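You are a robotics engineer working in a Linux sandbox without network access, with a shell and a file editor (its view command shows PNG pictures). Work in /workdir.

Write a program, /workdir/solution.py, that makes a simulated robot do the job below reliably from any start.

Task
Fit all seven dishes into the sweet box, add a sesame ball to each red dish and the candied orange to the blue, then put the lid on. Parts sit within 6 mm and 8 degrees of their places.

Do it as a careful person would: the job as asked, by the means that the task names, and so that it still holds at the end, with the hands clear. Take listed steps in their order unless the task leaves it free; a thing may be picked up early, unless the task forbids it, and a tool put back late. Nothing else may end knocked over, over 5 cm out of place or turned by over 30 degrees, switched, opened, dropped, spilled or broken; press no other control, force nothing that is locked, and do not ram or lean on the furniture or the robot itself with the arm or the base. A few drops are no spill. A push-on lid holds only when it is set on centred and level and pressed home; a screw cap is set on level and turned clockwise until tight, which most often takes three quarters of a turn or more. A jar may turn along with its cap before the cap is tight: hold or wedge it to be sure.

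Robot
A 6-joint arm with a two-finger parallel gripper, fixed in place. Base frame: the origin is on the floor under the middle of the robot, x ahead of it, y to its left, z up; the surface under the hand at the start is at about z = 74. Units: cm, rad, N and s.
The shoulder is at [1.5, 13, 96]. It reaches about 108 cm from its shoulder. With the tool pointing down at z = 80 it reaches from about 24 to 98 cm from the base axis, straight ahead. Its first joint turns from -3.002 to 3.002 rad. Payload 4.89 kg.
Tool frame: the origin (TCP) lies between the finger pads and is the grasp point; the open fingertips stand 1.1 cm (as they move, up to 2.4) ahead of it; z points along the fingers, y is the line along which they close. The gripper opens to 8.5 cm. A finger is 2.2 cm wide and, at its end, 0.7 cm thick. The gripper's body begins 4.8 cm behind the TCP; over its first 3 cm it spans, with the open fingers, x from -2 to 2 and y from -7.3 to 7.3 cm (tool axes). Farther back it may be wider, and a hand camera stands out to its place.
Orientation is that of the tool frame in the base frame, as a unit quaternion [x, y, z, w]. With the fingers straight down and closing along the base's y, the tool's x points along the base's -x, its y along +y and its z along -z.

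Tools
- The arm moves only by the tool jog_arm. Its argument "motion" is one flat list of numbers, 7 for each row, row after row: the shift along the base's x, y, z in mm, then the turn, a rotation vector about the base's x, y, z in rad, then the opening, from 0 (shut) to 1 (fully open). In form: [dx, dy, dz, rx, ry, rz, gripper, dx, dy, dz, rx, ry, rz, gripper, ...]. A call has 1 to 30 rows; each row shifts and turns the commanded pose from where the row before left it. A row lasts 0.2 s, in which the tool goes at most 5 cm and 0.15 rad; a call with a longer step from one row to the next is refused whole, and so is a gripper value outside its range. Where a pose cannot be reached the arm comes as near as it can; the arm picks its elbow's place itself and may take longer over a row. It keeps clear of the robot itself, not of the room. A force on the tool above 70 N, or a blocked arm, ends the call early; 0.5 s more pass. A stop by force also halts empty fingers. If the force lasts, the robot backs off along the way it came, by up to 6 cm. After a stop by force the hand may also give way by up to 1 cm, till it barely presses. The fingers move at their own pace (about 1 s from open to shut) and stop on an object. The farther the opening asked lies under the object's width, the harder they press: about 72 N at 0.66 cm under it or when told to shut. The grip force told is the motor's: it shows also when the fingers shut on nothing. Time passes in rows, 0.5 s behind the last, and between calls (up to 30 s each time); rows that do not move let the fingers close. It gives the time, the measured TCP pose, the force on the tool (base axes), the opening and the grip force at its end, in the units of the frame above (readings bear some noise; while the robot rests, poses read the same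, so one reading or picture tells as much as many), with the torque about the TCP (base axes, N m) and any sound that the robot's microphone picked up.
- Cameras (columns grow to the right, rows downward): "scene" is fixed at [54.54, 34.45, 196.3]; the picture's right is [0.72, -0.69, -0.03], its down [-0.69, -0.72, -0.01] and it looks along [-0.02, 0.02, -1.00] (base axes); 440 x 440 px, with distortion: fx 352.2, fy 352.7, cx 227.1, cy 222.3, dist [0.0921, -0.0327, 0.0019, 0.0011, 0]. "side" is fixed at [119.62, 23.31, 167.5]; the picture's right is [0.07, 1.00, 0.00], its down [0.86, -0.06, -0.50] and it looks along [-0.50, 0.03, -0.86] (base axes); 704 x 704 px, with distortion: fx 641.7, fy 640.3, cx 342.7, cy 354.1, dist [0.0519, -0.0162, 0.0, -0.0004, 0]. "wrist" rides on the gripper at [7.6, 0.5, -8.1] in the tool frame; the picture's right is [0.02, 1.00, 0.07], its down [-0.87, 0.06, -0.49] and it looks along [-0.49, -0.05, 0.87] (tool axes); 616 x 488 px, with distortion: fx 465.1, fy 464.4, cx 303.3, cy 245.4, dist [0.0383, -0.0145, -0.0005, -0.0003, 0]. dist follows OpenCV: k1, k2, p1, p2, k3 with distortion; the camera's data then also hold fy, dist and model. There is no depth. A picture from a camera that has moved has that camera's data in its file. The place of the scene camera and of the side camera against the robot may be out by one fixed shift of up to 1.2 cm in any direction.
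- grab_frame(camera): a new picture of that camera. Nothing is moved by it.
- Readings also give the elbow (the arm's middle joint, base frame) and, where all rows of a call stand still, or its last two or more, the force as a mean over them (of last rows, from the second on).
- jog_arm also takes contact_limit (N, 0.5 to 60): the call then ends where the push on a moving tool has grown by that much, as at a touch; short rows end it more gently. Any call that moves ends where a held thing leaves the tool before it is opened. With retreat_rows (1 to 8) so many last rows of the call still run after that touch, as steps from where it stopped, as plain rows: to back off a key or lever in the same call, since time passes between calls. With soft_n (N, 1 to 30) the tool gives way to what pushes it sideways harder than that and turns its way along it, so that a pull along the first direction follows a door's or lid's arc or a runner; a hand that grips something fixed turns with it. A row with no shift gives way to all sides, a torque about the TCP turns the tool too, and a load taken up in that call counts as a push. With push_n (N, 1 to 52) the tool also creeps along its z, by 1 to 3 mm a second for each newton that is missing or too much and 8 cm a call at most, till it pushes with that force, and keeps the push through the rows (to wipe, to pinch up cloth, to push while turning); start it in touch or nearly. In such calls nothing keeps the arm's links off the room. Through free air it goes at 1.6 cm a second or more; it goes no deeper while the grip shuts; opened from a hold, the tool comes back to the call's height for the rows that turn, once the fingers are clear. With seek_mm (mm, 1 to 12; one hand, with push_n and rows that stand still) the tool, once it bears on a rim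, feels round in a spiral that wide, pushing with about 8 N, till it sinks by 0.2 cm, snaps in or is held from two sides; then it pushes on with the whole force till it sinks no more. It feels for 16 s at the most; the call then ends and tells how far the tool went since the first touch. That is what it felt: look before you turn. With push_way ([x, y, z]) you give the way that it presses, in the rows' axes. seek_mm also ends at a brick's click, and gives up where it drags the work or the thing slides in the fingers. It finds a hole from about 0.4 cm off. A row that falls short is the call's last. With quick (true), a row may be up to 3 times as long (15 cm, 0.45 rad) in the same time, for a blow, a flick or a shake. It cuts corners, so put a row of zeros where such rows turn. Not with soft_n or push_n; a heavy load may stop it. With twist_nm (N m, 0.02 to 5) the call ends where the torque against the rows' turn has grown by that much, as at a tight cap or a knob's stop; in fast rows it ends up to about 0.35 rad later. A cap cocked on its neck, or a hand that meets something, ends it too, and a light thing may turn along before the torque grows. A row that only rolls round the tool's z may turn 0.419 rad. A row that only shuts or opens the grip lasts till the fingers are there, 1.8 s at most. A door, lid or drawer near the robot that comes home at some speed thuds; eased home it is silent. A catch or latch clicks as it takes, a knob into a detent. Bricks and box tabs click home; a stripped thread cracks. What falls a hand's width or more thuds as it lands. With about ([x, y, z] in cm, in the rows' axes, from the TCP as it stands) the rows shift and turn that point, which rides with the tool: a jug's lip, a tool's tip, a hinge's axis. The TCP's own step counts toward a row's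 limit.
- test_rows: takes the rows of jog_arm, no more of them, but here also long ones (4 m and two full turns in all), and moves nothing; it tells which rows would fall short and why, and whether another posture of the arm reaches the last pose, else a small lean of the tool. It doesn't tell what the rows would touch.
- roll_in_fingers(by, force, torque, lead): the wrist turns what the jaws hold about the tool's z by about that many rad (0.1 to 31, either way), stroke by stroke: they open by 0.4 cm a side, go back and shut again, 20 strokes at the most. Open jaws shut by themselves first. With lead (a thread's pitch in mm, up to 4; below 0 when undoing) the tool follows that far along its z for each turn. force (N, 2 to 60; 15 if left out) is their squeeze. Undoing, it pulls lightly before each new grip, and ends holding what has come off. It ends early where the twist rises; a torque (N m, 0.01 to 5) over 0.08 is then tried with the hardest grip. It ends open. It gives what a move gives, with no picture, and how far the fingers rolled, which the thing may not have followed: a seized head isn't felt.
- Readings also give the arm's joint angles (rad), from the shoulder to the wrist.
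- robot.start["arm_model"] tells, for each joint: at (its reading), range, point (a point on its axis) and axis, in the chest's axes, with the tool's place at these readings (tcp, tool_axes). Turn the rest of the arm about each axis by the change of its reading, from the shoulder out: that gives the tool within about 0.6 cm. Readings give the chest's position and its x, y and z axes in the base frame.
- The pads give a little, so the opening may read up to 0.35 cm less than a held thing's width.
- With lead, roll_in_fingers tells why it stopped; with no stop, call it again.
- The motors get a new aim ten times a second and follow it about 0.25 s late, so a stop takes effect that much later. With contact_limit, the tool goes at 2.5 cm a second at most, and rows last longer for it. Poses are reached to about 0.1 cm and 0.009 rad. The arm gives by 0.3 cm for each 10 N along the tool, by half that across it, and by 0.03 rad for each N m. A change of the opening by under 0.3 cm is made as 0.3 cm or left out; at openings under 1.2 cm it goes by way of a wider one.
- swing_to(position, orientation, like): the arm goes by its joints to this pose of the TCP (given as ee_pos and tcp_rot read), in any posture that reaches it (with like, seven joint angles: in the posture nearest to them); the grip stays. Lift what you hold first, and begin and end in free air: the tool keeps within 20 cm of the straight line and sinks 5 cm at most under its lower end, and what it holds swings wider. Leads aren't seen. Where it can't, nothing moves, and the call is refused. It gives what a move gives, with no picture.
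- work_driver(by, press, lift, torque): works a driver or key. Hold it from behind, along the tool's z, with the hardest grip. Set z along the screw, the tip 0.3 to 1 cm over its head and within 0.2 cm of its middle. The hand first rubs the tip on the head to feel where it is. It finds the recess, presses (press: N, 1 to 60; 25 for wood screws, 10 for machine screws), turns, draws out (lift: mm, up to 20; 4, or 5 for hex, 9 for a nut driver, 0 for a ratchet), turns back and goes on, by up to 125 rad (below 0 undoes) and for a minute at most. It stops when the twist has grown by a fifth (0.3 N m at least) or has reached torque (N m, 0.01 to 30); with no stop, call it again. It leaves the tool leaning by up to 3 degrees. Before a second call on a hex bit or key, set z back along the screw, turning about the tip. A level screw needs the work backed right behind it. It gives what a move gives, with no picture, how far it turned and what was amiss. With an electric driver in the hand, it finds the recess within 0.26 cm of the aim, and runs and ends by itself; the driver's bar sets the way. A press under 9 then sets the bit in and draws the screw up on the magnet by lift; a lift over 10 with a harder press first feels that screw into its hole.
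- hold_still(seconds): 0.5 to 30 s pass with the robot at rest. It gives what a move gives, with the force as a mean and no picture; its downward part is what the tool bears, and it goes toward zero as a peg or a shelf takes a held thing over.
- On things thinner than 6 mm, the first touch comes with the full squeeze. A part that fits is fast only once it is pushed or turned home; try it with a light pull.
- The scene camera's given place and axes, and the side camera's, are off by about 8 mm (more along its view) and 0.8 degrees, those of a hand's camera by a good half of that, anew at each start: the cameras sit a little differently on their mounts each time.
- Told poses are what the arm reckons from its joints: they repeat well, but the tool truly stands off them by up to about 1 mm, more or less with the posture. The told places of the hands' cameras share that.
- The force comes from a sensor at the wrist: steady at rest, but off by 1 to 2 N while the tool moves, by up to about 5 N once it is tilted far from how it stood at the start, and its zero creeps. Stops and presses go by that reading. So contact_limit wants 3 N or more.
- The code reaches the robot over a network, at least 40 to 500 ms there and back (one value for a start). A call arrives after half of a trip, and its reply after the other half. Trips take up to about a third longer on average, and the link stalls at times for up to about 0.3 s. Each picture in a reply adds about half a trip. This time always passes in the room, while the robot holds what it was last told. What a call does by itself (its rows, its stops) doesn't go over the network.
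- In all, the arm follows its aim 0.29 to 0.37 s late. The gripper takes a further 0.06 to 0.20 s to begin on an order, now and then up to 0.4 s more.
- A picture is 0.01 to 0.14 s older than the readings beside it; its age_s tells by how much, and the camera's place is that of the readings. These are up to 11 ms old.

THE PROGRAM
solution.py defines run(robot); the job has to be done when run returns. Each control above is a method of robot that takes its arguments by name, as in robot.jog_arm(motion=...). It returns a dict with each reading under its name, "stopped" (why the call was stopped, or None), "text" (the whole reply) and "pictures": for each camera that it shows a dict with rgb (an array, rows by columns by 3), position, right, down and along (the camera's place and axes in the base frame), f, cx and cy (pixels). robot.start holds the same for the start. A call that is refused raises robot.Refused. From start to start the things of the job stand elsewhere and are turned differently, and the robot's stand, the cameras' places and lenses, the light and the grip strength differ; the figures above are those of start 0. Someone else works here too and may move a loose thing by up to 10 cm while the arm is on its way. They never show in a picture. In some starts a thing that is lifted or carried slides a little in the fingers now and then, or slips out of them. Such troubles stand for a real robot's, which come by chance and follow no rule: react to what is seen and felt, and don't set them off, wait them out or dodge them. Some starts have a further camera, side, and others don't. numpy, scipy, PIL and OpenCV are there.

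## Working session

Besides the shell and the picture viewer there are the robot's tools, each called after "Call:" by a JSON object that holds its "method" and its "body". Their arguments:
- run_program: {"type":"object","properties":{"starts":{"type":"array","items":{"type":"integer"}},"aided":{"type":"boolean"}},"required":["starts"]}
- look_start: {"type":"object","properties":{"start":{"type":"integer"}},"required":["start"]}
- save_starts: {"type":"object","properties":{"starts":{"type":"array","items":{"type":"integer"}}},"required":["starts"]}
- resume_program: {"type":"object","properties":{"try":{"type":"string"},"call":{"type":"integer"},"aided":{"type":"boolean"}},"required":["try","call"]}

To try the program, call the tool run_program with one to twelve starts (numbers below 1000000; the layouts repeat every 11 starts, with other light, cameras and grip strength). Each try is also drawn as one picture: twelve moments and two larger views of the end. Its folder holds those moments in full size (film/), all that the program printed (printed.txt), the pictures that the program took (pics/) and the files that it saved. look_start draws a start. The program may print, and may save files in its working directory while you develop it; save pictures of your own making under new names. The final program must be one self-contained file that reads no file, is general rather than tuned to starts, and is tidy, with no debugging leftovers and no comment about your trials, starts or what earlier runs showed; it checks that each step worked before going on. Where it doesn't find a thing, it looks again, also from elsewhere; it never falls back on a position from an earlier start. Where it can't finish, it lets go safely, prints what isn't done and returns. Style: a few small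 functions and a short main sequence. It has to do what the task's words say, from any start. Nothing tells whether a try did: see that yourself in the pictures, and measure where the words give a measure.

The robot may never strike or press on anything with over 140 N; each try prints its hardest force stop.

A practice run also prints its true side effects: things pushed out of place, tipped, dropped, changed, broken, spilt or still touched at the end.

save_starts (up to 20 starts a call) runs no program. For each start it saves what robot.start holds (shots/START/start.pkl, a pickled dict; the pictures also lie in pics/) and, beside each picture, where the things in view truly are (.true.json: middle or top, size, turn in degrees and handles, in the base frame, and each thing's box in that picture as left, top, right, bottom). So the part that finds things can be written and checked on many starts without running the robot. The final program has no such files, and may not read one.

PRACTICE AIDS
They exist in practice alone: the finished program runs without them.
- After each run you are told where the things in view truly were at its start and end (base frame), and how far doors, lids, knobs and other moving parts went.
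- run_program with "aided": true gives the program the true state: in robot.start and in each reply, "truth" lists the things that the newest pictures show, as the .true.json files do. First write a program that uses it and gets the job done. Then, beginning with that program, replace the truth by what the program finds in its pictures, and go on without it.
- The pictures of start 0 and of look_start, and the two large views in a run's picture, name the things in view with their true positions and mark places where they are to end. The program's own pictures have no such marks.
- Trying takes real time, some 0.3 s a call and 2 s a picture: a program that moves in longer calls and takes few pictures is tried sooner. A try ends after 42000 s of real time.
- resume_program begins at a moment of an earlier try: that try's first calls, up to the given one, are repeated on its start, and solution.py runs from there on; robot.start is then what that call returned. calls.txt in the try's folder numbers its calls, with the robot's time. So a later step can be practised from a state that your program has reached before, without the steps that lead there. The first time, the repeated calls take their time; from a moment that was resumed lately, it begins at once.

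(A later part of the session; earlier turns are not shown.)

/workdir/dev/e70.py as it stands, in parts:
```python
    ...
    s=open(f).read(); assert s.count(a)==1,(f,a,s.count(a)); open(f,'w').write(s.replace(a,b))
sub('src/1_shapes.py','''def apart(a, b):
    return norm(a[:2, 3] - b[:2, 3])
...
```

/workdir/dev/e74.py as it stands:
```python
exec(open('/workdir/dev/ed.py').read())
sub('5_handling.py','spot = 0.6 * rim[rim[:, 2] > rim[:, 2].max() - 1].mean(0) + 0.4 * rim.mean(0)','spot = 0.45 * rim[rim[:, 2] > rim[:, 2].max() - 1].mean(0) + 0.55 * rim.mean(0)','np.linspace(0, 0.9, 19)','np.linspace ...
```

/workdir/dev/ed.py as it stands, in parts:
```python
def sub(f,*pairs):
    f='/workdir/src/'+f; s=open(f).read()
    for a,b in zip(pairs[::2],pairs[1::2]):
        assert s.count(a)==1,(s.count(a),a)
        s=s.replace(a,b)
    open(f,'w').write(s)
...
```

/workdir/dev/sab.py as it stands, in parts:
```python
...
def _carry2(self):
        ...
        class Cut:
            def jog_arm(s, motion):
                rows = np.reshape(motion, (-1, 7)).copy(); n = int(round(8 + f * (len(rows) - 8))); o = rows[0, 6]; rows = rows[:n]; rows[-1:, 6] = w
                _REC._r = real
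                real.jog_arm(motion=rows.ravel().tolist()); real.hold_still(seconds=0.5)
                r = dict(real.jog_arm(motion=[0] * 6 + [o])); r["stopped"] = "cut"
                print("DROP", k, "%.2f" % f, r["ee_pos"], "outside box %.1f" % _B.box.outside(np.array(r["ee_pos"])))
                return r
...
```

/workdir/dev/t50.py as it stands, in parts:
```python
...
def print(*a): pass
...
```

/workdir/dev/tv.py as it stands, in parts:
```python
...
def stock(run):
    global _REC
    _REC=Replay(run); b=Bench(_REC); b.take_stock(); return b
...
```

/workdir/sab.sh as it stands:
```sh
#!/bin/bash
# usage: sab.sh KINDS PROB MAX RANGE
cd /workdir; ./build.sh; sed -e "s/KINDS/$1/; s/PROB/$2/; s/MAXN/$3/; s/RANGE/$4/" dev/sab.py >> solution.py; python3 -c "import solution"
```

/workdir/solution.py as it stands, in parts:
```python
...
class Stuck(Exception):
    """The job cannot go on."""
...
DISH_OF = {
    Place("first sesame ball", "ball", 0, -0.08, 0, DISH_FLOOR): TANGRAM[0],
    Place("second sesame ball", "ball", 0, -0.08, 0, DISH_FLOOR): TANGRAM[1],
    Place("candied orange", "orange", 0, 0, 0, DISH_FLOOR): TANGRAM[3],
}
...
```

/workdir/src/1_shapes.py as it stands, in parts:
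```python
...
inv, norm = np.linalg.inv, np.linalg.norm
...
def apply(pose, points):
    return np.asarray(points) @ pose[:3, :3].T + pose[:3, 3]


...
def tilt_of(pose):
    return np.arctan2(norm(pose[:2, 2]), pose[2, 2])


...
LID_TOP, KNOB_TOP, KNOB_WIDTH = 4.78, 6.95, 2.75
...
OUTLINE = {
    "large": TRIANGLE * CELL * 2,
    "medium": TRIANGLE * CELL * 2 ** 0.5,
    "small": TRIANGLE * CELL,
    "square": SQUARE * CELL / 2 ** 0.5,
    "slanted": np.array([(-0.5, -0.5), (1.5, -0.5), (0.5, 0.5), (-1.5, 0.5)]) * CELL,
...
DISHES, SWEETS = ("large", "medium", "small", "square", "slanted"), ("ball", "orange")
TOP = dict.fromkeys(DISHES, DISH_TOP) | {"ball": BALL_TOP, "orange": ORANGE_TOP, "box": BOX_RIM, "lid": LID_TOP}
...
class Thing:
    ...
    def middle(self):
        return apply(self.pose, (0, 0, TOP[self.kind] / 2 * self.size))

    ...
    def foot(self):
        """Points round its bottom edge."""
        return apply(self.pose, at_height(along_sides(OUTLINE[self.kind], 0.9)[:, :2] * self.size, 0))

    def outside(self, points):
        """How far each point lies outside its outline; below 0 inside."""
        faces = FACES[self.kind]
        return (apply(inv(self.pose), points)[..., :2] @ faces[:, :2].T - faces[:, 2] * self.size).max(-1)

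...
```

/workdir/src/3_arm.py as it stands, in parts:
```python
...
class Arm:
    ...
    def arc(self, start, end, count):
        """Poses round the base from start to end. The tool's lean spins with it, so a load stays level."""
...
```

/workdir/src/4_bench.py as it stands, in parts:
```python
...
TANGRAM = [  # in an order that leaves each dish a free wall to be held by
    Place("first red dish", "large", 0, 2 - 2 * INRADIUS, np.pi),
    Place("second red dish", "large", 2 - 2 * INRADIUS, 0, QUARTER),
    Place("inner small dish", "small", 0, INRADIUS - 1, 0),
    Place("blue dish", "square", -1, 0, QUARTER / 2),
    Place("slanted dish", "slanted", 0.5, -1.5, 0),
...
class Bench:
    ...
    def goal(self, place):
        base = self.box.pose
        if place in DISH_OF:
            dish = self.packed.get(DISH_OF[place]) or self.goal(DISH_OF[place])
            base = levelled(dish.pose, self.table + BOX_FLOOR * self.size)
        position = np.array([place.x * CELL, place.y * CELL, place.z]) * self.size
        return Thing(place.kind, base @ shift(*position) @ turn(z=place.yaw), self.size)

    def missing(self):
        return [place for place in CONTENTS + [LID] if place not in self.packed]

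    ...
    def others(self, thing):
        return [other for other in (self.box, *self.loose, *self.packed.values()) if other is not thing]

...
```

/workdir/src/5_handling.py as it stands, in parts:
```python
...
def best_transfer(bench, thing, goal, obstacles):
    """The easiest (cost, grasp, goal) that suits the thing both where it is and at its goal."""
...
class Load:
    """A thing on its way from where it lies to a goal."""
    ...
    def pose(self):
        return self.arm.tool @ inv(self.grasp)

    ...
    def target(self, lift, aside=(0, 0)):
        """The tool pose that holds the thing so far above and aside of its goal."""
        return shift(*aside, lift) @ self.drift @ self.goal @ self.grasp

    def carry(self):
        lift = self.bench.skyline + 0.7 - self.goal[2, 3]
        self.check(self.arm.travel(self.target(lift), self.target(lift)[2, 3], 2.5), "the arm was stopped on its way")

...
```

Call:
{"method": "run_program", "body": {"starts": [100,105,107,108], "aided": true}}

```text
start 100: the program ran to its end; ended at 1667 s after 776 calls; force stops 0; side effects: none; picture: runs/042_start100/film.png
truly, at the start (base frame, cm): large dish middle [79.5, 36.1, 76.4], turned 163.0 degrees; large dish middle [93.6, 9.3, 76.4], turned -152.0 degrees; medium dish middle [38.2, 13.7, 76.4], turned -45.0 degrees; small dish middle [60.9, 15.8, 76.4], turned 157.0 degrees; small dish middle [23.4, 32.6, 76.4], turned 132.0 degrees; square dish middle [68.8, 7.0, 76.4], turned -80.0 degrees; slanted dish middle [57.2, -2.5, 76.4], turned -63.0 degrees; sesame ball middle [17.0, 72.4, 76.6], turned -77.0 degrees; sesame ball middle [36.6, 42.9, 76.6], turned 48.0 degrees; candied orange middle [26.1, 63.2, 75.8], turned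 -166.0 degrees; box lid middle [47.5, 69.2, 78.4], turned -111.0 degrees; sweet box middle [50.9, 33.3, 75.9], turned -55.0 degrees
truly, at the end (base frame, cm): large dish middle [79.5, 36.1, 76.4], turned 163.0 degrees; large dish middle [93.6, 9.3, 76.4], turned -152.0 degrees; medium dish middle [38.2, 13.7, 76.4], turned -45.0 degrees; small dish middle [66.5, 54.0, 76.4], turned -177.0 degrees; small dish middle [23.4, 32.6, 76.4], turned 132.0 degrees; square dish middle [68.8, 7.0, 76.4], turned -80.0 degrees; slanted dish middle [57.2, -2.5, 76.4], turned -63.0 degrees; sesame ball middle [17.0, 72.4, 76.6], turned -77.0 degrees; sesame ball middle [36.6, 42.9, 76.6], turned 48.0 degrees; candied orange middle [26.1, 63.2, 75.8], turned -166.0 degrees; box lid middle [47.5, 69.2, 78.4], turned -111.0 degrees; sweet box middle [50.9, 33.3, 75.9], turned -55.0 degrees
#210 it is no longer where it was
#776 4.8:90(6) righted 4.8:90(4) righted 2.0:0(2) 4.8:90(4) righted 2.0:0(3) 4.8:90(5) righted 4.8:90(5) righted 2.0:0(3) 4.8:90(5) righted 4.8:90(5) righted 2.0:0(2) 4.8:90(5) righted 4.8:0(5) 2.0:0(2) 4.8:90(5) righted 4.8:90(5) righted 2.0:0(3)
#776 Stopped, as harness ends. Not done: first red dish, second red dish, inner small dish, blue dish, slanted dish, outer small dish, medium dish, first sesame ball, second sesame ball, candied orange, lid.

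start 105: the program ran to its end; ended at 1270 s after 717 calls; force stops 0; side effects: none; picture: runs/042_start105/film.png
truly, at the start (base frame, cm): large dish middle [96.8, 18.4, 75.0], turned 17.0 degrees; large dish middle [93.9, 38.6, 75.0], turned 55.0 degrees; medium dish middle [79.1, 50.0, 75.0], turned 152.0 degrees; small dish middle [35.3, 50.6, 75.0], turned -51.0 degrees; small dish middle [22.6, 66.1, 75.0], turned -42.0 degrees; square dish middle [76.2, 6.1, 75.0], turned -53.0 degrees; slanted dish middle [80.3, 30.8, 75.0], turned -82.0 degrees; sesame ball middle [45.5, 25.2, 75.2], turned -102.0 degrees; sesame ball middle [13.5, 77.3, 75.2], turned -23.0 degrees; candied orange middle [27.0, 50.6, 74.4], turned -132.0 degrees; box lid middle [52.8, 76.9, 77.1], turned -108.0 degrees; sweet box middle [60.4, 45.4, 74.5], turned 4.0 degrees
truly, at the end (base frame, cm): large dish middle [96.8, 18.4, 75.0], turned 17.0 degrees; large dish middle [93.9, 38.6, 75.0], turned 55.0 degrees; medium dish middle [79.1, 50.0, 75.0], turned 152.0 degrees; small dish middle [35.3, 50.6, 75.0], turned -51.0 degrees; small dish middle [65.9, 18.9, 75.0], turned -96.0 degrees; square dish middle [76.2, 6.1, 75.0], turned -53.0 degrees; slanted dish middle [80.3, 30.8, 75.0], turned -82.0 degrees; sesame ball middle [45.5, 25.2, 75.2], turned -102.0 degrees; sesame ball middle [13.5, 77.3, 75.2], turned -23.0 degrees; candied orange middle [27.0, 50.6, 74.4], turned -132.0 degrees; box lid middle [52.8, 76.9, 77.1], turned -108.0 degrees; sweet box middle [60.4, 45.4, 74.5], turned 4.0 degrees
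#441    ['stopped in row 7: the held thing left the tool; the commanded pose is '] [67.04, 21.92, 85.16] 0.0
#717 4.8:0(2) 4.8:90(3) righted 2.0:0(2) 4.8:77(4) righted 4.8:90(9) righted 2.0:0(3) 4.8:90(4) righted 4.8:90(3) righted 2.0:0(1) 4.8:0(2) 4.8:0(3) 2.0:0(3) 4.8:90(3) righted 4.8:0(8) 2.0:0(1) 4.8:90(3) righted 4.8:90(3) righted 2.0:0(2)
#717 Stopped, as harness ends. Not done: first red dish, second red dish, inner small dish, blue dish, slanted dish, outer small dish, medium dish, first sesame ball, second sesame ball, candied orange, lid.

start 107: the program ran to its end; ended at 1038 s after 574 calls; force stops 0; side effects: none; picture: runs/042_start107/film.png
truly, at the start (base frame, cm): large dish middle [89.1, 50.0, 76.2], turned -14.0 degrees; large dish middle [92.8, 3.6, 76.2], turned -177.0 degrees; medium dish middle [68.6, -0.3, 76.2], turned -169.0 degrees; small dish middle [67.3, 14.0, 76.2], turned -142.0 degrees; small dish middle [37.4, 35.7, 76.2], turned 5.0 degrees; square dish middle [46.7, 42.1, 76.2], turned 8.0 degrees; slanted dish middle [80.8, 19.4, 76.2], turned -83.0 degrees; sesame ball middle [51.3, 24.4, 76.4], turned 144.0 degrees; sesame ball middle [29.2, 62.0, 76.4], turned -7.0 degrees; candied orange middle [26.2, 50.5, 75.5], turned 48.0 degrees; box lid middle [65.0, 67.8, 78.3], turned -56.0 degrees; sweet box middle [66.7, 33.6, 75.7], turned -54.0 degrees
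truly, at the end (base frame, cm): large dish middle [89.1, 50.0, 76.2], turned -14.0 degrees; large dish middle [92.8, 3.6, 76.2], turned -177.0 degrees; medium dish middle [68.6, -0.3, 76.2], turned -169.0 degrees; small dish middle [41.9, 55.5, 76.2], turned -20.0 degrees; small dish middle [37.4, 35.7, 76.2], turned 5.0 degrees; square dish middle [46.7, 42.1, 76.2], turned 8.0 degrees; slanted dish middle [80.8, 19.4, 76.2], turned -83.0 degrees; sesame ball middle [51.3, 24.4, 76.4], turned 144.0 degrees; sesame ball middle [29.2, 62.0, 76.4], turned -7.0 degrees; candied orange middle [26.2, 50.5, 75.5], turned 48.0 degrees; box lid middle [65.0, 67.8, 78.3], turned -56.0 degrees
#261 it is no longer where it was
#574 4.8:0(4) 4.8:0(5) 2.0:0(2) 4.8:90(6) righted 4.8:0(3) 2.0:0(1) 4.8:0(4) 2.0:0(2) 4.8:90(8) righted 4.8:0(1) 2.0:0(3) 4.8:0(3) 4.8:90(2) righted 2.0:0(3) 4.8:90(2) righted 4.8:0(4) 2.0:0(2)
#574 Stopped, as harness ends. Not done: first red dish, second red dish, inner small dish, blue dish, slanted dish, outer small dish, medium dish, first sesame ball, second sesame ball, candied orange, lid.

start 108: the program ran to its end; ended at 1695 s after 755 calls; force stops 0; side effects: none; picture: runs/042_start108/film.png
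truly, at the start (base frame, cm): large dish middle [77.2, 34.2, 74.6], turned 130.0 degrees; large dish middle [89.7, 25.0, 74.6], turned -47.0 degrees; medium dish middle [83.4, 12.4, 74.6], turned 148.0 degrees; small dish middle [26.4, 44.4, 74.6], turned -92.0 degrees; small dish middle [70.5, 17.3, 74.6], turned -50.0 degrees; square dish middle [54.1, 15.2, 74.6], turned -171.0 degrees; slanted dish middle [80.2, 50.2, 74.6], turned -160.0 degrees; sesame ball middle [30.4, 34.3, 74.7], turned -27.0 degrees; sesame ball middle [34.9, 47.0, 74.7], turned 5.0 degrees; candied orange middle [19.0, 48.0, 73.9], turned -179.0 degrees; box lid middle [37.8, 75.9, 76.6], turned 147.0 degrees
truly, at the end (base frame, cm): large dish middle [77.2, 34.2, 74.6], turned 130.0 degrees; large dish middle [89.7, 25.0, 74.6], turned -47.0 degrees; medium dish middle [83.4, 12.4, 74.6], turned 148.0 degrees; small dish middle [26.4, 44.4, 74.6], turned -92.0 degrees; small dish middle [60.4, 62.0, 74.6], turned -45.0 degrees; square dish middle [54.1, 15.2, 74.6], turned -171.0 degrees; slanted dish middle [80.2, 50.2, 74.6], turned -160.0 degrees; sesame ball middle [30.4, 34.3, 74.7], turned -27.0 degrees; sesame ball middle [34.9, 47.0, 74.7], turned 5.0 degrees; candied orange middle [19.0, 48.0, 73.9], turned -179.0 degrees; box lid middle [37.8, 75.9, 76.6], turned 147.0 degrees; sweet box middle [54.5, 37.2, 74.1], turned -77.0 degrees
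#466    ['stopped in row 6: the held thing left the tool; the commanded pose is '] [61.31, 61.03, 82.81] 0.0
#755 4.8:0(1) 4.8:90(3) righted 2.0:0(3) 4.8:90(2) righted 4.8:0(2) 2.0:0(2) 4.8:90(2) righted 4.8:90(3) righted 2.0:0(1) 4.8:90(2) righted 4.8:0(3) 2.0:0(1) 4.8:90(3) righted 4.8:90(1) righted 2.0:0(2) 4.8:90(3) righted 4.8:90(2) righted 2.0:0(1)
#755 Stopped, as harness ends. Not done: first red dish, second red dish, inner small dish, blue dish, slanted dish, outer small dish, medium dish, first sesame ball, second sesame ball, candied orange, lid.
```

```bash
cd /workdir && cat > dev/e75.py <<'E'
exec(open('/workdir/dev/ed.py').read())
sub('1_shapes.py','''    def outside(self, points):
''','''    def summits(self):
        """Points round its top edge, and the top of the lid's knob."""
        knob = apply(self.pose, (0, 0, KNOB_TOP * self.size if self.kind == "lid" else 0))
        return np.vstack([self.foot() + TOP[self.kind] * self.size * self.pose[:3, 2], knob])

    def outside(self, points):
''')
sub('5_handling.py','''    def carry(self):
        lift = self.bench.skyline + 0.7 - self.goal[2, 3]
''','''    def carrying_height(self):
        """Above all things; but a dish, which may turn over if it falls far, only above those near its way."""
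        bench, reach = self.bench, norm(OUTLINE[self.thing.kind], axis=1).max() * self.thing.size
        lowest, highest = bench.table + LID_TOP * bench.size, bench.skyline + 0.7
        if self.thing.kind not in DISHES:
            return highest
        way = [(tool @ inv(self.grasp))[:2, 3] for tool in self.arm.arc(self.arm.aim, self.target(0), 30)]
        summits = np.vstack([other.summits() for other in bench.others(self.thing)])
        near = norm(summits[:, None, :2] - way, axis=2).min(1) < reach + 6
        sag = reach * (0.1 + tilt_of(self.pose))
        return np.clip(summits[near, 2].max(initial=0) + sag + 0.8, lowest, highest)

    def carry(self):
        lift = self.carrying_height() - self.goal[2, 3]
        _d("    carry %.1f" % (self.carrying_height() - self.bench.table))  # DEBUG
''')
E
python3 dev/e75.py; grep -h "^#[0-9]* table" runs/02[1-5]_*/debug.txt runs/04[12]_*/debug.txt runs/018_*/debug.txt | awk '{print $NF}' | sort | uniq -c; cat > dev/t69.py <<'E'
exec(open('/workdir/dev/tv.py').read())
def _d(*a): pass
for r in sorted(glob.glob('/workdir/runs/025_*')):
    b=stock(r.split('/')[-1]); c=Counter(p.kind for p in b.missing())-Counter(t.kind for t in b.loose); out=[]
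    for p in TANGRAM:
        k=[t for t in b.loose if t.kind==p.kind]
        if not k: continue
        t=max(k,key=lambda o:norm(o.middle[:2])); _,gr,goal=best_transfer(b,t,b.goal(p),b.others(t))
        if gr is not None:
            T=t.pose@gr; b.arm.aim=T; b.arm.reading=dict(ee_pos=T[:3,3],tcp_rot=Rotation.from_matrix(T[:3,:3]).as_quat())
            out.append('%s %.1f'%(p.kind,Load(b,t,gr,goal).carrying_height()-b.table))
        b.loose.remove(t); b.packed[p]=b.goal(p)
    print(r[-3:],'unseen',dict(c),*out)
E
python3 dev/t69.py
```

```text
      8 10
     44 11
330 unseen {} large 5.2 large 5.5 small 5.0 square 5.0 slanted 5.3 small 8.3 medium 5.2
331 unseen {} large 5.2 large 5.5 small 5.0 square 5.0 slanted 5.2 small 5.0 medium 5.2
332 unseen {} large 5.2 large 5.9 small 6.6 square 5.3 slanted 5.6 small 5.3 medium 5.6
333 unseen {} large 6.7 large 6.7 small 6.2 square 5.0 slanted 5.3 small 6.2 medium 5.3
334 unseen {} large 5.7 large 6.0 small 5.5 square 5.4 slanted 5.7 small 5.5 medium 5.7
335 unseen {} large 6.7 large 6.7 small 8.4 square 5.0 slanted 5.3 small 5.0 medium 5.3
336 unseen {} large 7.0 large 5.8 small 6.5 square 5.2 slanted 5.5 small 5.3 medium 5.5
337 unseen {} large 7.1 large 7.1 small 5.3 square 8.8 slanted 5.6 small 6.5 medium 5.6
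338 unseen {} large 7.2 large 6.0 small 5.4 square 5.4 slanted 5.7 small 5.4 medium 5.6
339 unseen {} large 5.0 large 5.7 small 5.2 square 5.1 slanted 5.4 small 5.2 medium 5.4
340 unseen {} large 7.3 large 6.1 small 6.8 square 5.5 slanted 5.8 small 5.5 medium 5.7
```

```bash
cd /workdir && cat > dev/e76.py <<'E'
exec(open('/workdir/dev/ed.py').read())
sub('5_handling.py','''        if self.thing.kind not in DISHES:
            return highest
''','''        if self.thing.kind not in DISHES or "lid" not in (other.kind for other in bench.loose):
            return highest
''')
E
python3 dev/e76.py; grep -l "^#[0-9]* table.* 10$" runs/0[1-4]*/debug.txt | tail -8; python3 - <<'E'
exec(open('/workdir/dev/tv.py').read())
b=stock('041_start100'); print(Counter(p.kind for p in b.missing())-Counter(t.kind for t in b.loose))
E
./sab.sh '("small","slanted","square","medium")' 0.6 4 '(0.0, 0.95)'; sed -i 's/n = int(round(8 + f \* (len(rows) - 8)))/n = int(round(5 + f * (len(rows) - 5)))/' solution.py; cat >> solution.py <<'E'
_bring = bring
def bring(b, p):
    if p in DISH_OF: raise Stuck("harness ends with all dishes packed")
    _bring(b, p)
E
```

```text
runs/022_start100/debug.txt
runs/023_start100/debug.txt
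runs/024_start100/debug.txt
runs/034_start100/debug.txt
runs/041_start100/debug.txt
runs/041_start108/debug.txt
runs/042_start100/debug.txt
runs/042_start108/debug.txt
Counter({'large': 1})
1279 ../solution.py
```

Call:
{"method": "run_program", "body": {"starts": [111,112,113,114,115,116,117,118,119,120,121], "aided": true}}

```text
start 111: the program ran to its end; ended at 915 s after 466 calls; force stops 0; side effects: none; picture: runs/043_start111/film.png
truly, at the start (base frame, cm): large dish middle [79.5, 36.1, 76.4], turned 163.0 degrees; large dish middle [93.6, 9.3, 76.4], turned -152.0 degrees; medium dish middle [38.2, 13.7, 76.4], turned -45.0 degrees; small dish middle [60.9, 15.8, 76.4], turned 157.0 degrees; small dish middle [23.4, 32.6, 76.4], turned 132.0 degrees; square dish middle [68.8, 7.0, 76.4], turned -80.0 degrees; slanted dish middle [57.2, -2.5, 76.4], turned -63.0 degrees; sesame ball middle [17.0, 72.4, 76.6], turned -77.0 degrees; sesame ball middle [36.6, 42.9, 76.6], turned 48.0 degrees; candied orange middle [26.1, 63.2, 75.8], turned -166.0 degrees; box lid middle [47.5, 69.2, 78.4], turned -111.0 degrees
truly, at the end (base frame, cm): large dish middle [54.8, 36.0, 77.1], turned 125.0 degrees; large dish middle [48.1, 37.2, 77.1], turned -145.0 degrees; medium dish middle [38.2, 13.7, 76.4], turned -45.0 degrees; small dish middle [52.4, 31.3, 77.1], turned 35.0 degrees; small dish middle [23.4, 32.6, 76.4], turned 132.0 degrees; square dish middle [47.2, 30.6, 77.1], turned -100.0 degrees; slanted dish middle [49.4, -5.6, 76.4], turned -67.0 degrees; sesame ball middle [17.0, 72.4, 76.6], turned -77.0 degrees; sesame ball middle [36.6, 42.9, 76.6], turned 48.0 degrees; candied orange middle [26.1, 63.2,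 75.8], turned -166.0 degrees; box lid middle [47.5, 69.2, 78.4], turned -111.0 degrees; sweet box middle [50.9, 33.3, 75.9], turned -55.0 degrees
#152 DROP small 0.12 [61.03, 16.57, 84.01] outside box 8.6
#157 inner small dish: it is not in the fingers
#190 inner small dish: it lies on its side
#249 DROP square 0.09 [67.15, 8.19, 83.99] outside box 18.9
#254 blue dish: it is not in the fingers
#307 DROP slanted 0.07 [56.24, -1.03, 84.31] outside box 20.2
#312 slanted dish: it is not in the fingers
#460 Stopped, as no slanted part is to be seen. Not done: slanted dish, outer small dish, medium dish, first sesame ball, second sesame ball, candied orange, lid.

start 112: the program ran to its end; ended at 758 s after 410 calls; force stops 0; side effects: none; picture: runs/043_start112/film.png
truly, at the start (base frame, cm): large dish middle [84.3, 43.3, 75.9], turned 53.0 degrees; large dish middle [90.4, 11.2, 75.9], turned -146.0 degrees; medium dish middle [71.2, 21.5, 75.9], turned 105.0 degrees; small dish middle [25.9, 75.5, 75.9], turned -44.0 degrees; small dish middle [25.1, 49.9, 75.9], turned -26.0 degrees; square dish middle [43.3, 31.0, 75.9], turned -51.0 degrees; slanted dish middle [60.4, 20.1, 75.9], turned -18.0 degrees; sesame ball middle [66.6, 2.6, 76.1], turned -90.0 degrees; sesame ball middle [32.7, 60.6, 76.1], turned 106.0 degrees; candied orange middle [11.4, 62.6, 75.2], turned 133.0 degrees; box lid middle [52.5, 82.6, 78.0], turned 123.0 degrees
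truly, at the end (base frame, cm): large dish middle [56.3, 47.4, 76.7], turned -98.0 degrees; large dish middle [62.1, 51.7, 76.7], turned 172.0 degrees; medium dish middle [71.2, 21.5, 75.9], turned 105.0 degrees; small dish middle [64.1, 46.2, 76.7], turned 82.0 degrees; small dish middle [25.2, 42.5, 75.9], turned -16.0 degrees; square dish middle [60.7, 41.8, 76.7], turned -53.0 degrees; slanted dish middle [69.1, 48.1, 76.7], turned 82.0 degrees; sesame ball middle [66.6, 2.6, 76.1], turned -90.0 degrees; sesame ball middle [32.7, 60.6, 76.1], turned 106.0 degrees; candied orange middle [11.4, 62.6, 75.2], turned 133.0 degrees; box lid middle [52.5, 82.6, 78.0], turned 123.0 degrees; sweet box middle [61.4, 46.7, 75.4], turned -8.0 degrees
#256 DROP small 0.12 [28.54, 47.66, 83.8] outside box 20.9
#261 outer small dish: it is not in the fingers
#408 Stopped, as no small part is to be seen. Not done: outer small dish, medium dish, first sesame ball, second sesame ball, candied orange, lid.

start 113: the program ran to its end; ended at 1164 s after 648 calls; force stops 0; side effects: none; picture: runs/043_start113/film.png
truly, at the start (base frame, cm): large dish middle [86.9, -8.3, 75.0], turned 102.0 degrees; large dish middle [106.1, 6.9, 75.0], turned 175.0 degrees; medium dish middle [102.3, 32.0, 75.0], turned 123.0 degrees; small dish middle [49.3, 47.7, 75.0], turned -98.0 degrees; small dish middle [41.0, 59.3, 75.0], turned 4.0 degrees; square dish middle [80.7, 13.8, 75.0], turned -46.0 degrees; slanted dish middle [90.3, 26.6, 75.0], turned -65.0 degrees; sesame ball middle [61.9, 4.1, 75.2], turned -103.0 degrees; sesame ball middle [53.1, 23.2, 75.2], turned 136.0 degrees; candied orange middle [37.5, 69.8, 74.4], turned 54.0 degrees;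 box lid middle [59.6, 68.1, 77.0], turned 175.0 degrees
truly, at the end (base frame, cm): large dish middle [67.1, 44.8, 75.8], turned -158.0 degrees; large dish middle [73.5, 42.5, 75.8], turned 113.0 degrees; medium dish middle [65.2, 31.3, 75.8], turned 157.0 degrees; small dish middle [60.4, 42.0, 75.8], turned -67.0 degrees; small dish middle [69.8, 38.1, 75.8], turned 22.0 degrees; square dish middle [64.5, 38.5, 75.8], turned -113.0 degrees; slanted dish middle [73.7, 34.7, 75.8], turned 22.0 degrees; sesame ball middle [61.9, 4.1, 75.2], turned -103.0 degrees; sesame ball middle [53.1, 23.2, 75.2], turned 136.0 degrees; candied orange middle [37.5, 69.8, 74.4], turned 54.0 degrees; box lid middle [59.6, 68.1, 77.0], turned 175.0 degrees; sweet box middle [68.9, 40.3, 74.6], turned -67.0 degrees
#181 DROP small 0.92 [70.68, 36.27, 83.73] outside box -6.6
#186 inner small dish: it is not in the fingers
#219 inner small dish: it lies on its side
#266 inner small dish: the fingers met something on their way down
#299 inner small dish: it lies on its side
#358 DROP square 0.58 [67.83, 33.59, 82.45] outside box -5.2
#363 blue dish: it is not in the fingers
#417    ['stopped in row 19: the held thing left the tool; the commanded pose is'] [79.13, 30.78, 82.86] 0.0
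#421 slanted dish: it is not in the fingers
#454 slanted dish: it lies on its side
#479 DROP slanted 0.58 [76.68, 30.58, 83.4] outside box 1.0
#484 slanted dish: it is not in the fingers
#571 DROP medium 0.92 [85.38, 6.79, 82.57] outside box 26.3
#576 medium dish: it is not in the fingers
#596    ['stopped in row 7: the held thing left the tool; the commanded pose is '] [83.65, 10.34, 82.79] 0.0
#600 medium dish: it is not in the fingers
#640 Stopped, as harness ends with all dishes packed. Not done: first sesame ball, second sesame ball, candied orange, lid.

start 114: the program ran to its end; ended at 729 s after 426 calls; force stops 0; side effects: none; picture: runs/043_start114/film.png
truly, at the start (base frame, cm): large dish middle [72.3, 29.4, 75.0], turned 71.0 degrees; large dish middle [70.2, 59.6, 75.0], turned -151.0 degrees; medium dish middle [42.5, 77.3, 75.0], turned -76.0 degrees; small dish middle [29.0, 31.6, 75.0], turned 83.0 degrees; small dish middle [51.9, 74.4, 75.0], turned -102.0 degrees; square dish middle [54.0, 29.4, 75.0], turned 155.0 degrees; slanted dish middle [58.8, 48.3, 75.0], turned -158.0 degrees; sesame ball middle [12.6, 53.6, 75.2], turned 1.0 degrees; sesame ball middle [-0.8, 47.8, 75.2], turned 48.0 degrees; candied orange middle [-12.5, 84.9, 74.3], turned 10.0 degrees; box lid middle [9.2, 82.9, 77.2], turned 107.0 degrees; sweet box middle [33.4, 55.3, 74.5], turned -18.0 degrees
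truly, at the end (base frame, cm): large dish middle [35.0, 60.3, 75.8], turned 162.0 degrees; large dish middle [28.3, 56.9, 75.8], turned -108.0 degrees; medium dish middle [38.4, 45.7, 75.8], turned -153.0 degrees; small dish middle [26.1, 49.3, 75.8], turned -18.0 degrees; small dish middle [36.1, 54.4, 75.8], turned 72.0 degrees; square dish middle [31.9, 50.4, 75.8], turned -153.0 degrees; slanted dish middle [41.6, 55.3, 75.8], turned -108.0 degrees; sesame ball middle [12.6, 53.6, 75.2], turned 1.0 degrees; sesame ball middle [-0.8, 47.8, 75.2], turned 48.0 degrees; candied orange middle [-12.5, 84.9, 74.3], turned 10.0 degrees; box lid middle [9.2, 82.9, 77.2], turned 107.0 degrees; sweet box middle [33.4, 55.3, 74.5], turned -18.0 degrees
#152 DROP small 0.80 [44.11, 64.5, 83.16] outside box -0.3
#157 inner small dish: it is not in the fingers
#190 inner small dish: it lies on its side
#283 DROP slanted 0.04 [58.37, 46.95, 83.36] outside box 14.0
#288 slanted dish: it is not in the fingers
#375 DROP medium 0.61 [40.61, 53.5, 83.32] outside box -4.9
#380 medium dish: it is not in the fingers
#420 Stopped, as harness ends with all dishes packed. Not done: first sesame ball, second sesame ball, candied orange, lid.

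start 115: the program ran to its end; ended at 853 s after 427 calls; force stops 0; side effects: none; picture: runs/043_start115/film.png
truly, at the start (base frame, cm): large dish middle [62.4, 61.0, 76.1], turned 125.0 degrees; large dish middle [88.6, 36.1, 76.1], turned 69.0 degrees; medium dish middle [60.3, 23.1, 76.1], turned 122.0 degrees; small dish middle [4.0, 79.1, 76.1], turned 37.0 degrees; small dish middle [11.5, 44.1, 76.1], turned 16.0 degrees; square dish middle [74.4, 14.9, 76.1], turned 79.0 degrees; slanted dish middle [66.4, 31.4, 76.1], turned 167.0 degrees; sesame ball middle [23.6, 36.2, 76.3], turned -48.0 degrees; sesame ball middle [49.9, 25.2, 76.3], turned -18.0 degrees; candied orange middle [8.3, 50.4, 75.5], turned -29.0 degrees; box lid middle [27.6, 76.0, 78.1], turned 128.0 degrees; sweet box middle [39.3, 51.2, 75.6], turned -53.0 degrees
truly, at the end (base frame, cm): large dish middle [43.2, 54.1, 76.8], turned 127.0 degrees; large dish middle [36.5, 55.1, 76.8], turned -144.0 degrees; medium dish middle [37.9, 41.5, 76.8], turned 172.0 degrees; small dish middle [40.9, 49.2, 76.8], turned 36.0 degrees; small dish middle [30.7, 50.6, 76.8], turned -54.0 degrees; square dish middle [35.6, 48.5, 76.8], turned 172.0 degrees; slanted dish middle [45.3, 47.0, 76.8], turned -144.0 degrees; sesame ball middle [23.6, 36.2, 76.3], turned -48.0 degrees; sesame ball middle [49.9, 25.2, 76.3], turned -18.0 degrees; candied orange middle [8.3, 50.4, 75.5], turned -29.0 degrees; box lid middle [27.6, 76.0, 78.1], turned 128.0 degrees; sweet box middle [39.3, 51.2, 75.6], turned -53.0 degrees
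#187 DROP square 0.90 [36.54, 48.12, 83.73] outside box -7.1
#192 blue dish: it is not in the fingers
#245 DROP slanted 0.67 [51.67, 42.02, 83.92] outside box 3.7
#250 slanted dish: it is not in the fingers
#283 slanted dish: it lies on its side
#376 DROP medium 0.65 [47.6, 35.13, 83.91] outside box 6.8
#381 medium dish: it is not in the fingers
#421 Stopped, as harness ends with all dishes packed. Not done: first sesame ball, second sesame ball, candied orange, lid.

start 116: the program ran to its end; ended at 1339 s after 646 calls; force stops 0; side effects: none; picture: runs/043_start116/film.png
truly, at the start (base frame, cm): large dish middle [96.8, 18.4, 75.0], turned 17.0 degrees; large dish middle [93.9, 38.6, 75.0], turned 55.0 degrees; medium dish middle [79.1, 50.0, 75.0], turned 152.0 degrees; small dish middle [35.3, 50.6, 75.0], turned -51.0 degrees; small dish middle [22.6, 66.1, 75.0], turned -42.0 degrees; square dish middle [76.2, 6.1, 75.0], turned -53.0 degrees; slanted dish middle [80.3, 30.8, 75.0], turned -82.0 degrees; sesame ball middle [45.5, 25.2, 75.2], turned -102.0 degrees; sesame ball middle [13.5, 77.3, 75.2], turned -23.0 degrees; candied orange middle [27.0, 50.6, 74.4], turned -132.0 degrees; box lid middle [52.8, 76.9, 77.1], turned -108.0 degrees; sweet box middle [60.4, 45.4, 74.5], turned 4.0 degrees
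truly, at the end (base frame, cm): large dish middle [60.1, 50.4, 75.8], turned -176.0 degrees; large dish middle [65.5, 45.7, 75.8], turned 94.0 degrees; medium dish middle [79.1, 50.0, 75.0], turned 152.0 degrees; small dish middle [45.1, 53.6, 75.6], turned -90.0 degrees; small dish middle [60.6, 42.7, 75.8], turned 4.0 degrees; square dish middle [55.5, 45.0, 75.8], turned -41.0 degrees; slanted dish middle [63.5, 38.2, 75.8], turned -176.0 degrees; sesame ball middle [45.5, 25.2, 75.2], turned -102.0 degrees; sesame ball middle [13.5, 77.3, 75.2], turned -23.0 degrees; candied orange middle [27.0, 50.6, 74.4], turned -132.0 degrees; box lid middle [52.8, 76.9, 77.1], turned -108.0 degrees; sweet box middle [60.4, 45.4, 74.5], turned 4.0 degrees
#146 second red dish: it is no longer where it was
#267 DROP slanted 0.39 [74.75, 33.44, 83.18] outside box 1.6
#272 slanted dish: it is not in the fingers
#325 DROP small 0.46 [41.84, 50.15, 82.92] outside box 6.5
#330 outer small dish: it is not in the fingers
#363 outer small dish: it lies on its side
#404 outer small dish: it lies on its side
#445 outer small dish: it lies on its side
#487 outer small dish: it lies on its side
#642 Stopped, as no small part is to be seen. Not done: outer small dish, medium dish, first sesame ball, second sesame ball, candied orange, lid.

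start 117: the program ran to its end; ended at 972 s after 464 calls; force stops 0; side effects: none; picture: runs/043_start117/film.png
truly, at the start (base frame, cm): large dish middle [108.0, 13.7, 75.6], turned 170.0 degrees; large dish middle [109.3, -15.9, 75.6], turned 134.0 degrees; medium dish middle [91.0, -5.2, 75.6], turned -79.0 degrees; small dish middle [82.7, -14.7, 75.6], turned -39.0 degrees; small dish middle [59.2, 31.7, 75.6], turned -11.0 degrees; square dish middle [69.5, 65.9, 75.6], turned -121.0 degrees; slanted dish middle [67.4, -7.5, 75.6], turned 116.0 degrees; sesame ball middle [59.9, 13.9, 75.8], turned -175.0 degrees; sesame ball middle [56.0, 63.6, 75.8], turned -146.0 degrees; candied orange middle [46.4, 32.3, 74.9], turned 118.0 degrees; box lid middle [80.4, 44.1, 77.7], turned -168.0 degrees
truly, at the end (base frame, cm): large dish middle [82.5, 16.7, 76.4], turned 111.0 degrees; large dish middle [75.9, 19.6, 76.4], turned -160.0 degrees; medium dish middle [91.0, -5.2, 75.6], turned -79.0 degrees; small dish middle [78.6, 12.5, 76.4], turned 21.0 degrees; small dish middle [59.2, 31.7, 75.6], turned -11.0 degrees; square dish middle [73.0, 27.0, 79.8], turned -84.0 degrees; slanted dish middle [67.4, -7.5, 75.6], turned 116.0 degrees; sesame ball middle [59.9, 13.9, 75.8], turned -175.0 degrees; sesame ball middle [56.0, 63.6, 75.8], turned -146.0 degrees; candied orange middle [46.4, 32.3, 74.9], turned 118.0 degrees; box lid middle [80.4, 44.3, 77.7], turned -168.0 degrees; sweet box middle [77.7, 14.9, 75.1], turned -69.0 degrees
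#211 DROP small 0.12 [81.86, -12.61, 83.53] outside box 15.4
#216 inner small dish: it is not in the fingers
#249 inner small dish: it lies on its side
#308 DROP square 0.82 [73.07, 27.48, 87.0] outside box 1.6
#313 blue dish: it is not in the fingers
#460 Stopped, as no square part is to be seen. Not done: blue dish, slanted dish, outer small dish, medium dish, first sesame ball, second sesame ball, candied orange, lid.

start 118: the program ran to its end; ended at 1004 s after 555 calls; force stops 0; side effects: none; picture: runs/043_start118/film.png
truly, at the start (base frame, cm): large dish middle [89.1, 49.9, 76.2], turned -14.0 degrees; large dish middle [92.8, 3.6, 76.2], turned -177.0 degrees; medium dish middle [68.6, -0.3, 76.2], turned -169.0 degrees; small dish middle [67.3, 14.0, 76.2], turned -142.0 degrees; small dish middle [37.4, 35.7, 76.2], turned 5.0 degrees; square dish middle [46.7, 42.1, 76.2], turned 8.0 degrees; slanted dish middle [80.8, 19.4, 76.2], turned -83.0 degrees; sesame ball middle [51.3, 24.4, 76.4], turned 144.0 degrees; sesame ball middle [29.2, 62.0, 76.4], turned -7.0 degrees; candied orange middle [26.2, 50.5, 75.5], turned 48.0 degrees; box lid middle [65.1, 67.8, 78.3], turned -56.0 degrees; sweet box middle [66.7, 33.6, 75.7], turned -54.0 degrees
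truly, at the end (base frame, cm): large dish middle [63.6, 37.8, 77.0], turned -144.0 degrees; large dish middle [71.0, 36.6, 77.0], turned 126.0 degrees; medium dish middle [65.1, 23.1, 77.0], turned 171.0 degrees; small dish middle [68.3, 31.4, 77.0], turned 36.0 degrees; small dish middle [57.5, 32.9, 77.0], turned -54.0 degrees; square dish middle [62.7, 30.6, 77.0], turned -9.0 degrees; slanted dish middle [73.2, 28.9, 77.0], turned -144.0 degrees; sesame ball middle [51.3, 24.4, 76.4], turned 144.0 degrees; sesame ball middle [29.2, 62.0, 76.4], turned -7.0 degrees; candied orange middle [26.2, 50.5, 75.5], turned 48.0 degrees; box lid middle [65.1, 67.8, 78.3], turned -56.0 degrees; sweet box middle [66.7, 33.6, 75.7], turned -54.0 degrees
#82 first red dish: it is no longer where it was
#171 DROP small 0.85 [68.32, 22.86, 84.17] outside box -2.3
#176 inner small dish: it is not in the fingers
#263 DROP slanted 0.10 [78.29, 19.9, 84.41] outside box 6.0
#268 slanted dish: it is not in the fingers
#301 slanted dish: it lies on its side
#329    ['stopped in row 9: the held thing left the tool; the commanded pose is '] [78.27, 20.65, 84.41] 0.0
#333 slanted dish: it is not in the fingers
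#353    ['stopped in row 16: the held thing left the tool; the commanded pose is'] [74.37, 26.97, 84.46] 0.0
#357 slanted dish: it is not in the fingers
#390 slanted dish: it lies on its side
#417 slanted dish: the fingers met something on their way down
#504 DROP medium 0.39 [66.49, -1.32, 84.41] outside box 16.2
#509 medium dish: it is not in the fingers
#549 Stopped, as harness ends with all dishes packed. Not done: first sesame ball, second sesame ball, candied orange, lid.

start 119: the program ran to its end; ended at 902 s after 469 calls; force stops 0; side effects: none; picture: runs/043_start119/film.png
truly, at the start (base frame, cm): large dish middle [77.2, 34.2, 74.6], turned 130.0 degrees; large dish middle [89.7, 25.0, 74.6], turned -47.0 degrees; medium dish middle [83.4, 12.4, 74.6], turned 148.0 degrees; small dish middle [26.4, 44.4, 74.6], turned -92.0 degrees; small dish middle [70.5, 17.3, 74.6], turned -50.0 degrees; square dish middle [54.1, 15.2, 74.6], turned -171.0 degrees; slanted dish middle [80.2, 50.2, 74.6], turned -160.0 degrees; sesame ball middle [30.4, 34.3, 74.7], turned -27.0 degrees; sesame ball middle [34.9, 47.0, 74.7], turned 5.0 degrees; candied orange middle [19.0, 48.0, 73.9], turned -179.0 degrees; box lid middle [37.8, 75.9, 76.6], turned 147.0 degrees
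truly, at the end (base frame, cm): large dish middle [59.3, 38.3, 75.3], turned 103.0 degrees; large dish middle [53.4, 42.1, 75.3], turned -167.0 degrees; medium dish middle [49.3, 28.7, 75.3], turned 148.0 degrees; small dish middle [46.2, 40.2, 75.3], turned -77.0 degrees; small dish middle [55.0, 34.6, 75.3], turned 13.0 degrees; square dish middle [49.9, 36.0, 75.3], turned 148.0 degrees; slanted dish middle [58.5, 30.8, 75.3], turned -166.0 degrees; sesame ball middle [30.4, 34.3, 74.7], turned -27.0 degrees; sesame ball middle [34.9, 47.0, 74.7], turned 5.0 degrees; candied orange middle [19.0, 48.0, 73.9], turned -179.0 degrees; box lid middle [37.8, 75.9, 76.6], turned 147.0 degrees; sweet box middle [54.5, 37.2, 74.1], turned -77.0 degrees
#154 DROP small 0.52 [61.85, 28.43, 82.34] outside box -1.1
#159 inner small dish: it is not in the fingers
#192 inner small dish: it lies on its side
#253 DROP square 0.58 [50.99, 29.85, 82.23] outside box -5.1
#258 blue dish: it is not in the fingers
#311 DROP slanted 0.23 [76.08, 43.01, 82.51] outside box 11.0
#316 slanted dish: it is not in the fingers
#349 slanted dish: it lies on its side
#463 Stopped, as harness ends with all dishes packed. Not done: first sesame ball, second sesame ball, candied orange, lid.

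start 120: the program ran to its end; ended at 2587 s after 1445 calls; force stops 0; side effects: none; picture: runs/043_start120/film.png
truly, at the start (base frame, cm): large dish middle [78.5, 65.0, 76.1], turned -52.0 degrees; large dish middle [94.3, 45.8, 76.1], turned -123.0 degrees; medium dish middle [41.3, 37.0, 76.1], turned -23.0 degrees; small dish middle [67.9, 19.4, 76.1], turned -110.0 degrees; small dish middle [24.8, 66.2, 76.1], turned 105.0 degrees; square dish middle [89.4, 23.4, 76.1], turned -17.0 degrees; slanted dish middle [81.2, 37.6, 76.1], turned -29.0 degrees; sesame ball middle [12.6, 73.0, 76.3], turned -10.0 degrees; sesame ball middle [21.7, 89.5, 76.3], turned 6.0 degrees; candied orange middle [33.1, 51.7, 75.4], turned -168.0 degrees; box lid middle [41.5, 80.4, 78.3], turned 55.0 degrees
truly, at the end (base frame, cm): large dish middle [59.3, 54.8, 76.9], turned 133.0 degrees; large dish middle [51.9, 55.1, 76.9], turned -137.0 degrees; medium dish middle [41.3, 37.0, 76.1], turned -23.0 degrees; small dish middle [57.7, 49.0, 76.9], turned 44.0 degrees; small dish middle [50.2, 57.0, 77.6], turned 45.0 degrees; square dish middle [52.1, 47.6, 76.9], turned -1.0 degrees; slanted dish middle [63.2, 47.3, 76.9], turned 43.0 degrees; sesame ball middle [12.6, 73.0, 76.3], turned -10.0 degrees; sesame ball middle [21.7, 89.5, 76.3], turned 6.0 degrees; candied orange middle [33.1, 51.7, 75.4], turned -168.0 degrees; box lid middle [41.5, 80.4, 78.3], turned 55.0 degrees; sweet box middle [55.9, 51.2, 75.6], turned -46.0 degrees
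#209 DROP small 0.85 [56.13, 51.13, 85.57] outside box -12.1
#214 inner small dish: it is not in the fingers
#231 inner small dish: it is no longer where it was
#313 DROP square 0.22 [80.51, 28.55, 84.12] outside box 21.1
#318 blue dish: it is not in the fingers
#369 slanted dish: it is no longer where it was
#515 outer small dish: it is no longer where it was
#645 outer small dish: it is no longer where it was
#775 outer small dish: it is no longer where it was
#905 outer small dish: it is no longer where it was
#1040 outer small dish: the fingers did not close on it as they should
#1170 outer small dish: it is no longer where it was
#1305 outer small dish: the fingers did not close on it as they should
#1435 outer small dish: it is no longer where it was
#1441 Stopped, as the outer small dish cannot be put in its place. Not done: outer small dish, medium dish, first sesame ball, second sesame ball, candied orange, lid.

start 121: the program ran to its end; ended at 764 s after 440 calls; force stops 0; side effects: none; picture: runs/043_start121/film.png
truly, at the start (base frame, cm): large dish middle [82.4, 6.4, 75.5], turned 65.0 degrees; large dish middle [96.3, 30.1, 75.5], turned -105.0 degrees; medium dish middle [51.4, 26.3, 75.5], turned -122.0 degrees; small dish middle [75.5, 15.8, 75.5], turned -162.0 degrees; small dish middle [11.6, 74.5, 75.5], turned -75.0 degrees; square dish middle [31.8, 46.5, 75.5], turned 100.0 degrees; slanted dish middle [73.9, 27.4, 75.5], turned 60.0 degrees; sesame ball middle [40.9, 37.5, 75.7], turned -16.0 degrees; sesame ball middle [86.6, 48.4, 75.7], turned 43.0 degrees; candied orange middle [30.1, 58.3, 74.9], turned -113.0 degrees; box lid middle [43.0, 74.1, 77.5], turned -38.0 degrees
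truly, at the end (base frame, cm): large dish middle [72.2, 45.6, 76.3], turned 102.0 degrees; large dish middle [66.5, 49.3, 76.3], turned -168.0 degrees; medium dish middle [62.3, 36.5, 76.3], turned 147.0 degrees; small dish middle [68.0, 42.2, 76.3], turned 13.0 degrees; small dish middle [59.6, 47.9, 76.3], turned -78.0 degrees; square dish middle [63.0, 43.7, 76.3], turned 147.0 degrees; slanted dish middle [71.3, 38.3, 76.3], turned 12.0 degrees; sesame ball middle [40.9, 37.5, 75.7], turned -16.0 degrees; sesame ball middle [86.6, 48.4, 75.7], turned 43.0 degrees; candied orange middle [30.1, 58.3, 74.9], turned -113.0 degrees; box lid middle [43.0, 74.1, 77.5], turned -38.0 degrees; sweet box middle [67.5, 44.6, 75.1], turned -78.0 degrees
#153 DROP small 0.39 [75.45, 22.62, 83.16] outside box 12.2
#158 inner small dish: it is not in the fingers
#213    ['stopped in row 11: the held thing left the tool; the commanded pose is'] [42.73, 49.59, 83.15] 0.0
#217 blue dish: it is not in the fingers
#236 DROP square 0.35 [45.63, 51.79, 84.22] outside box 8.9
#241 blue dish: it is not in the fingers
#294 DROP slanted 0.10 [75.16, 27.21, 83.32] outside box 7.6
#299 slanted dish: it is not in the fingers
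#387 DROP medium 0.37 [57.35, 30.14, 83.32] outside box 1.9
#392 medium dish: it is not in the fingers
#432 Stopped, as harness ends with all dishes packed. Not done: first sesame ball, second sesame ball, candied orange, lid.
```

```bash
cd /workdir && cat build.sh && ./build.sh final && wc -l solution.py && md5sum solution.py && ls runs | tail -5
```

```text
#!/bin/bash
cd /workdir/src
if [ "$1" = final ]; then cat *.py | grep -v '# DEBUG' > ../solution.py; else cat *.py ../dev/rec.py > ../solution.py; fi
python3 -m py_compile ../solution.py && wc -l ../solution.py
1227 ../solution.py
1227 solution.py
df012400f76d56778743a02f40a82aaf  solution.py
043_start117
043_start118
043_start119
043_start120
043_start121
```

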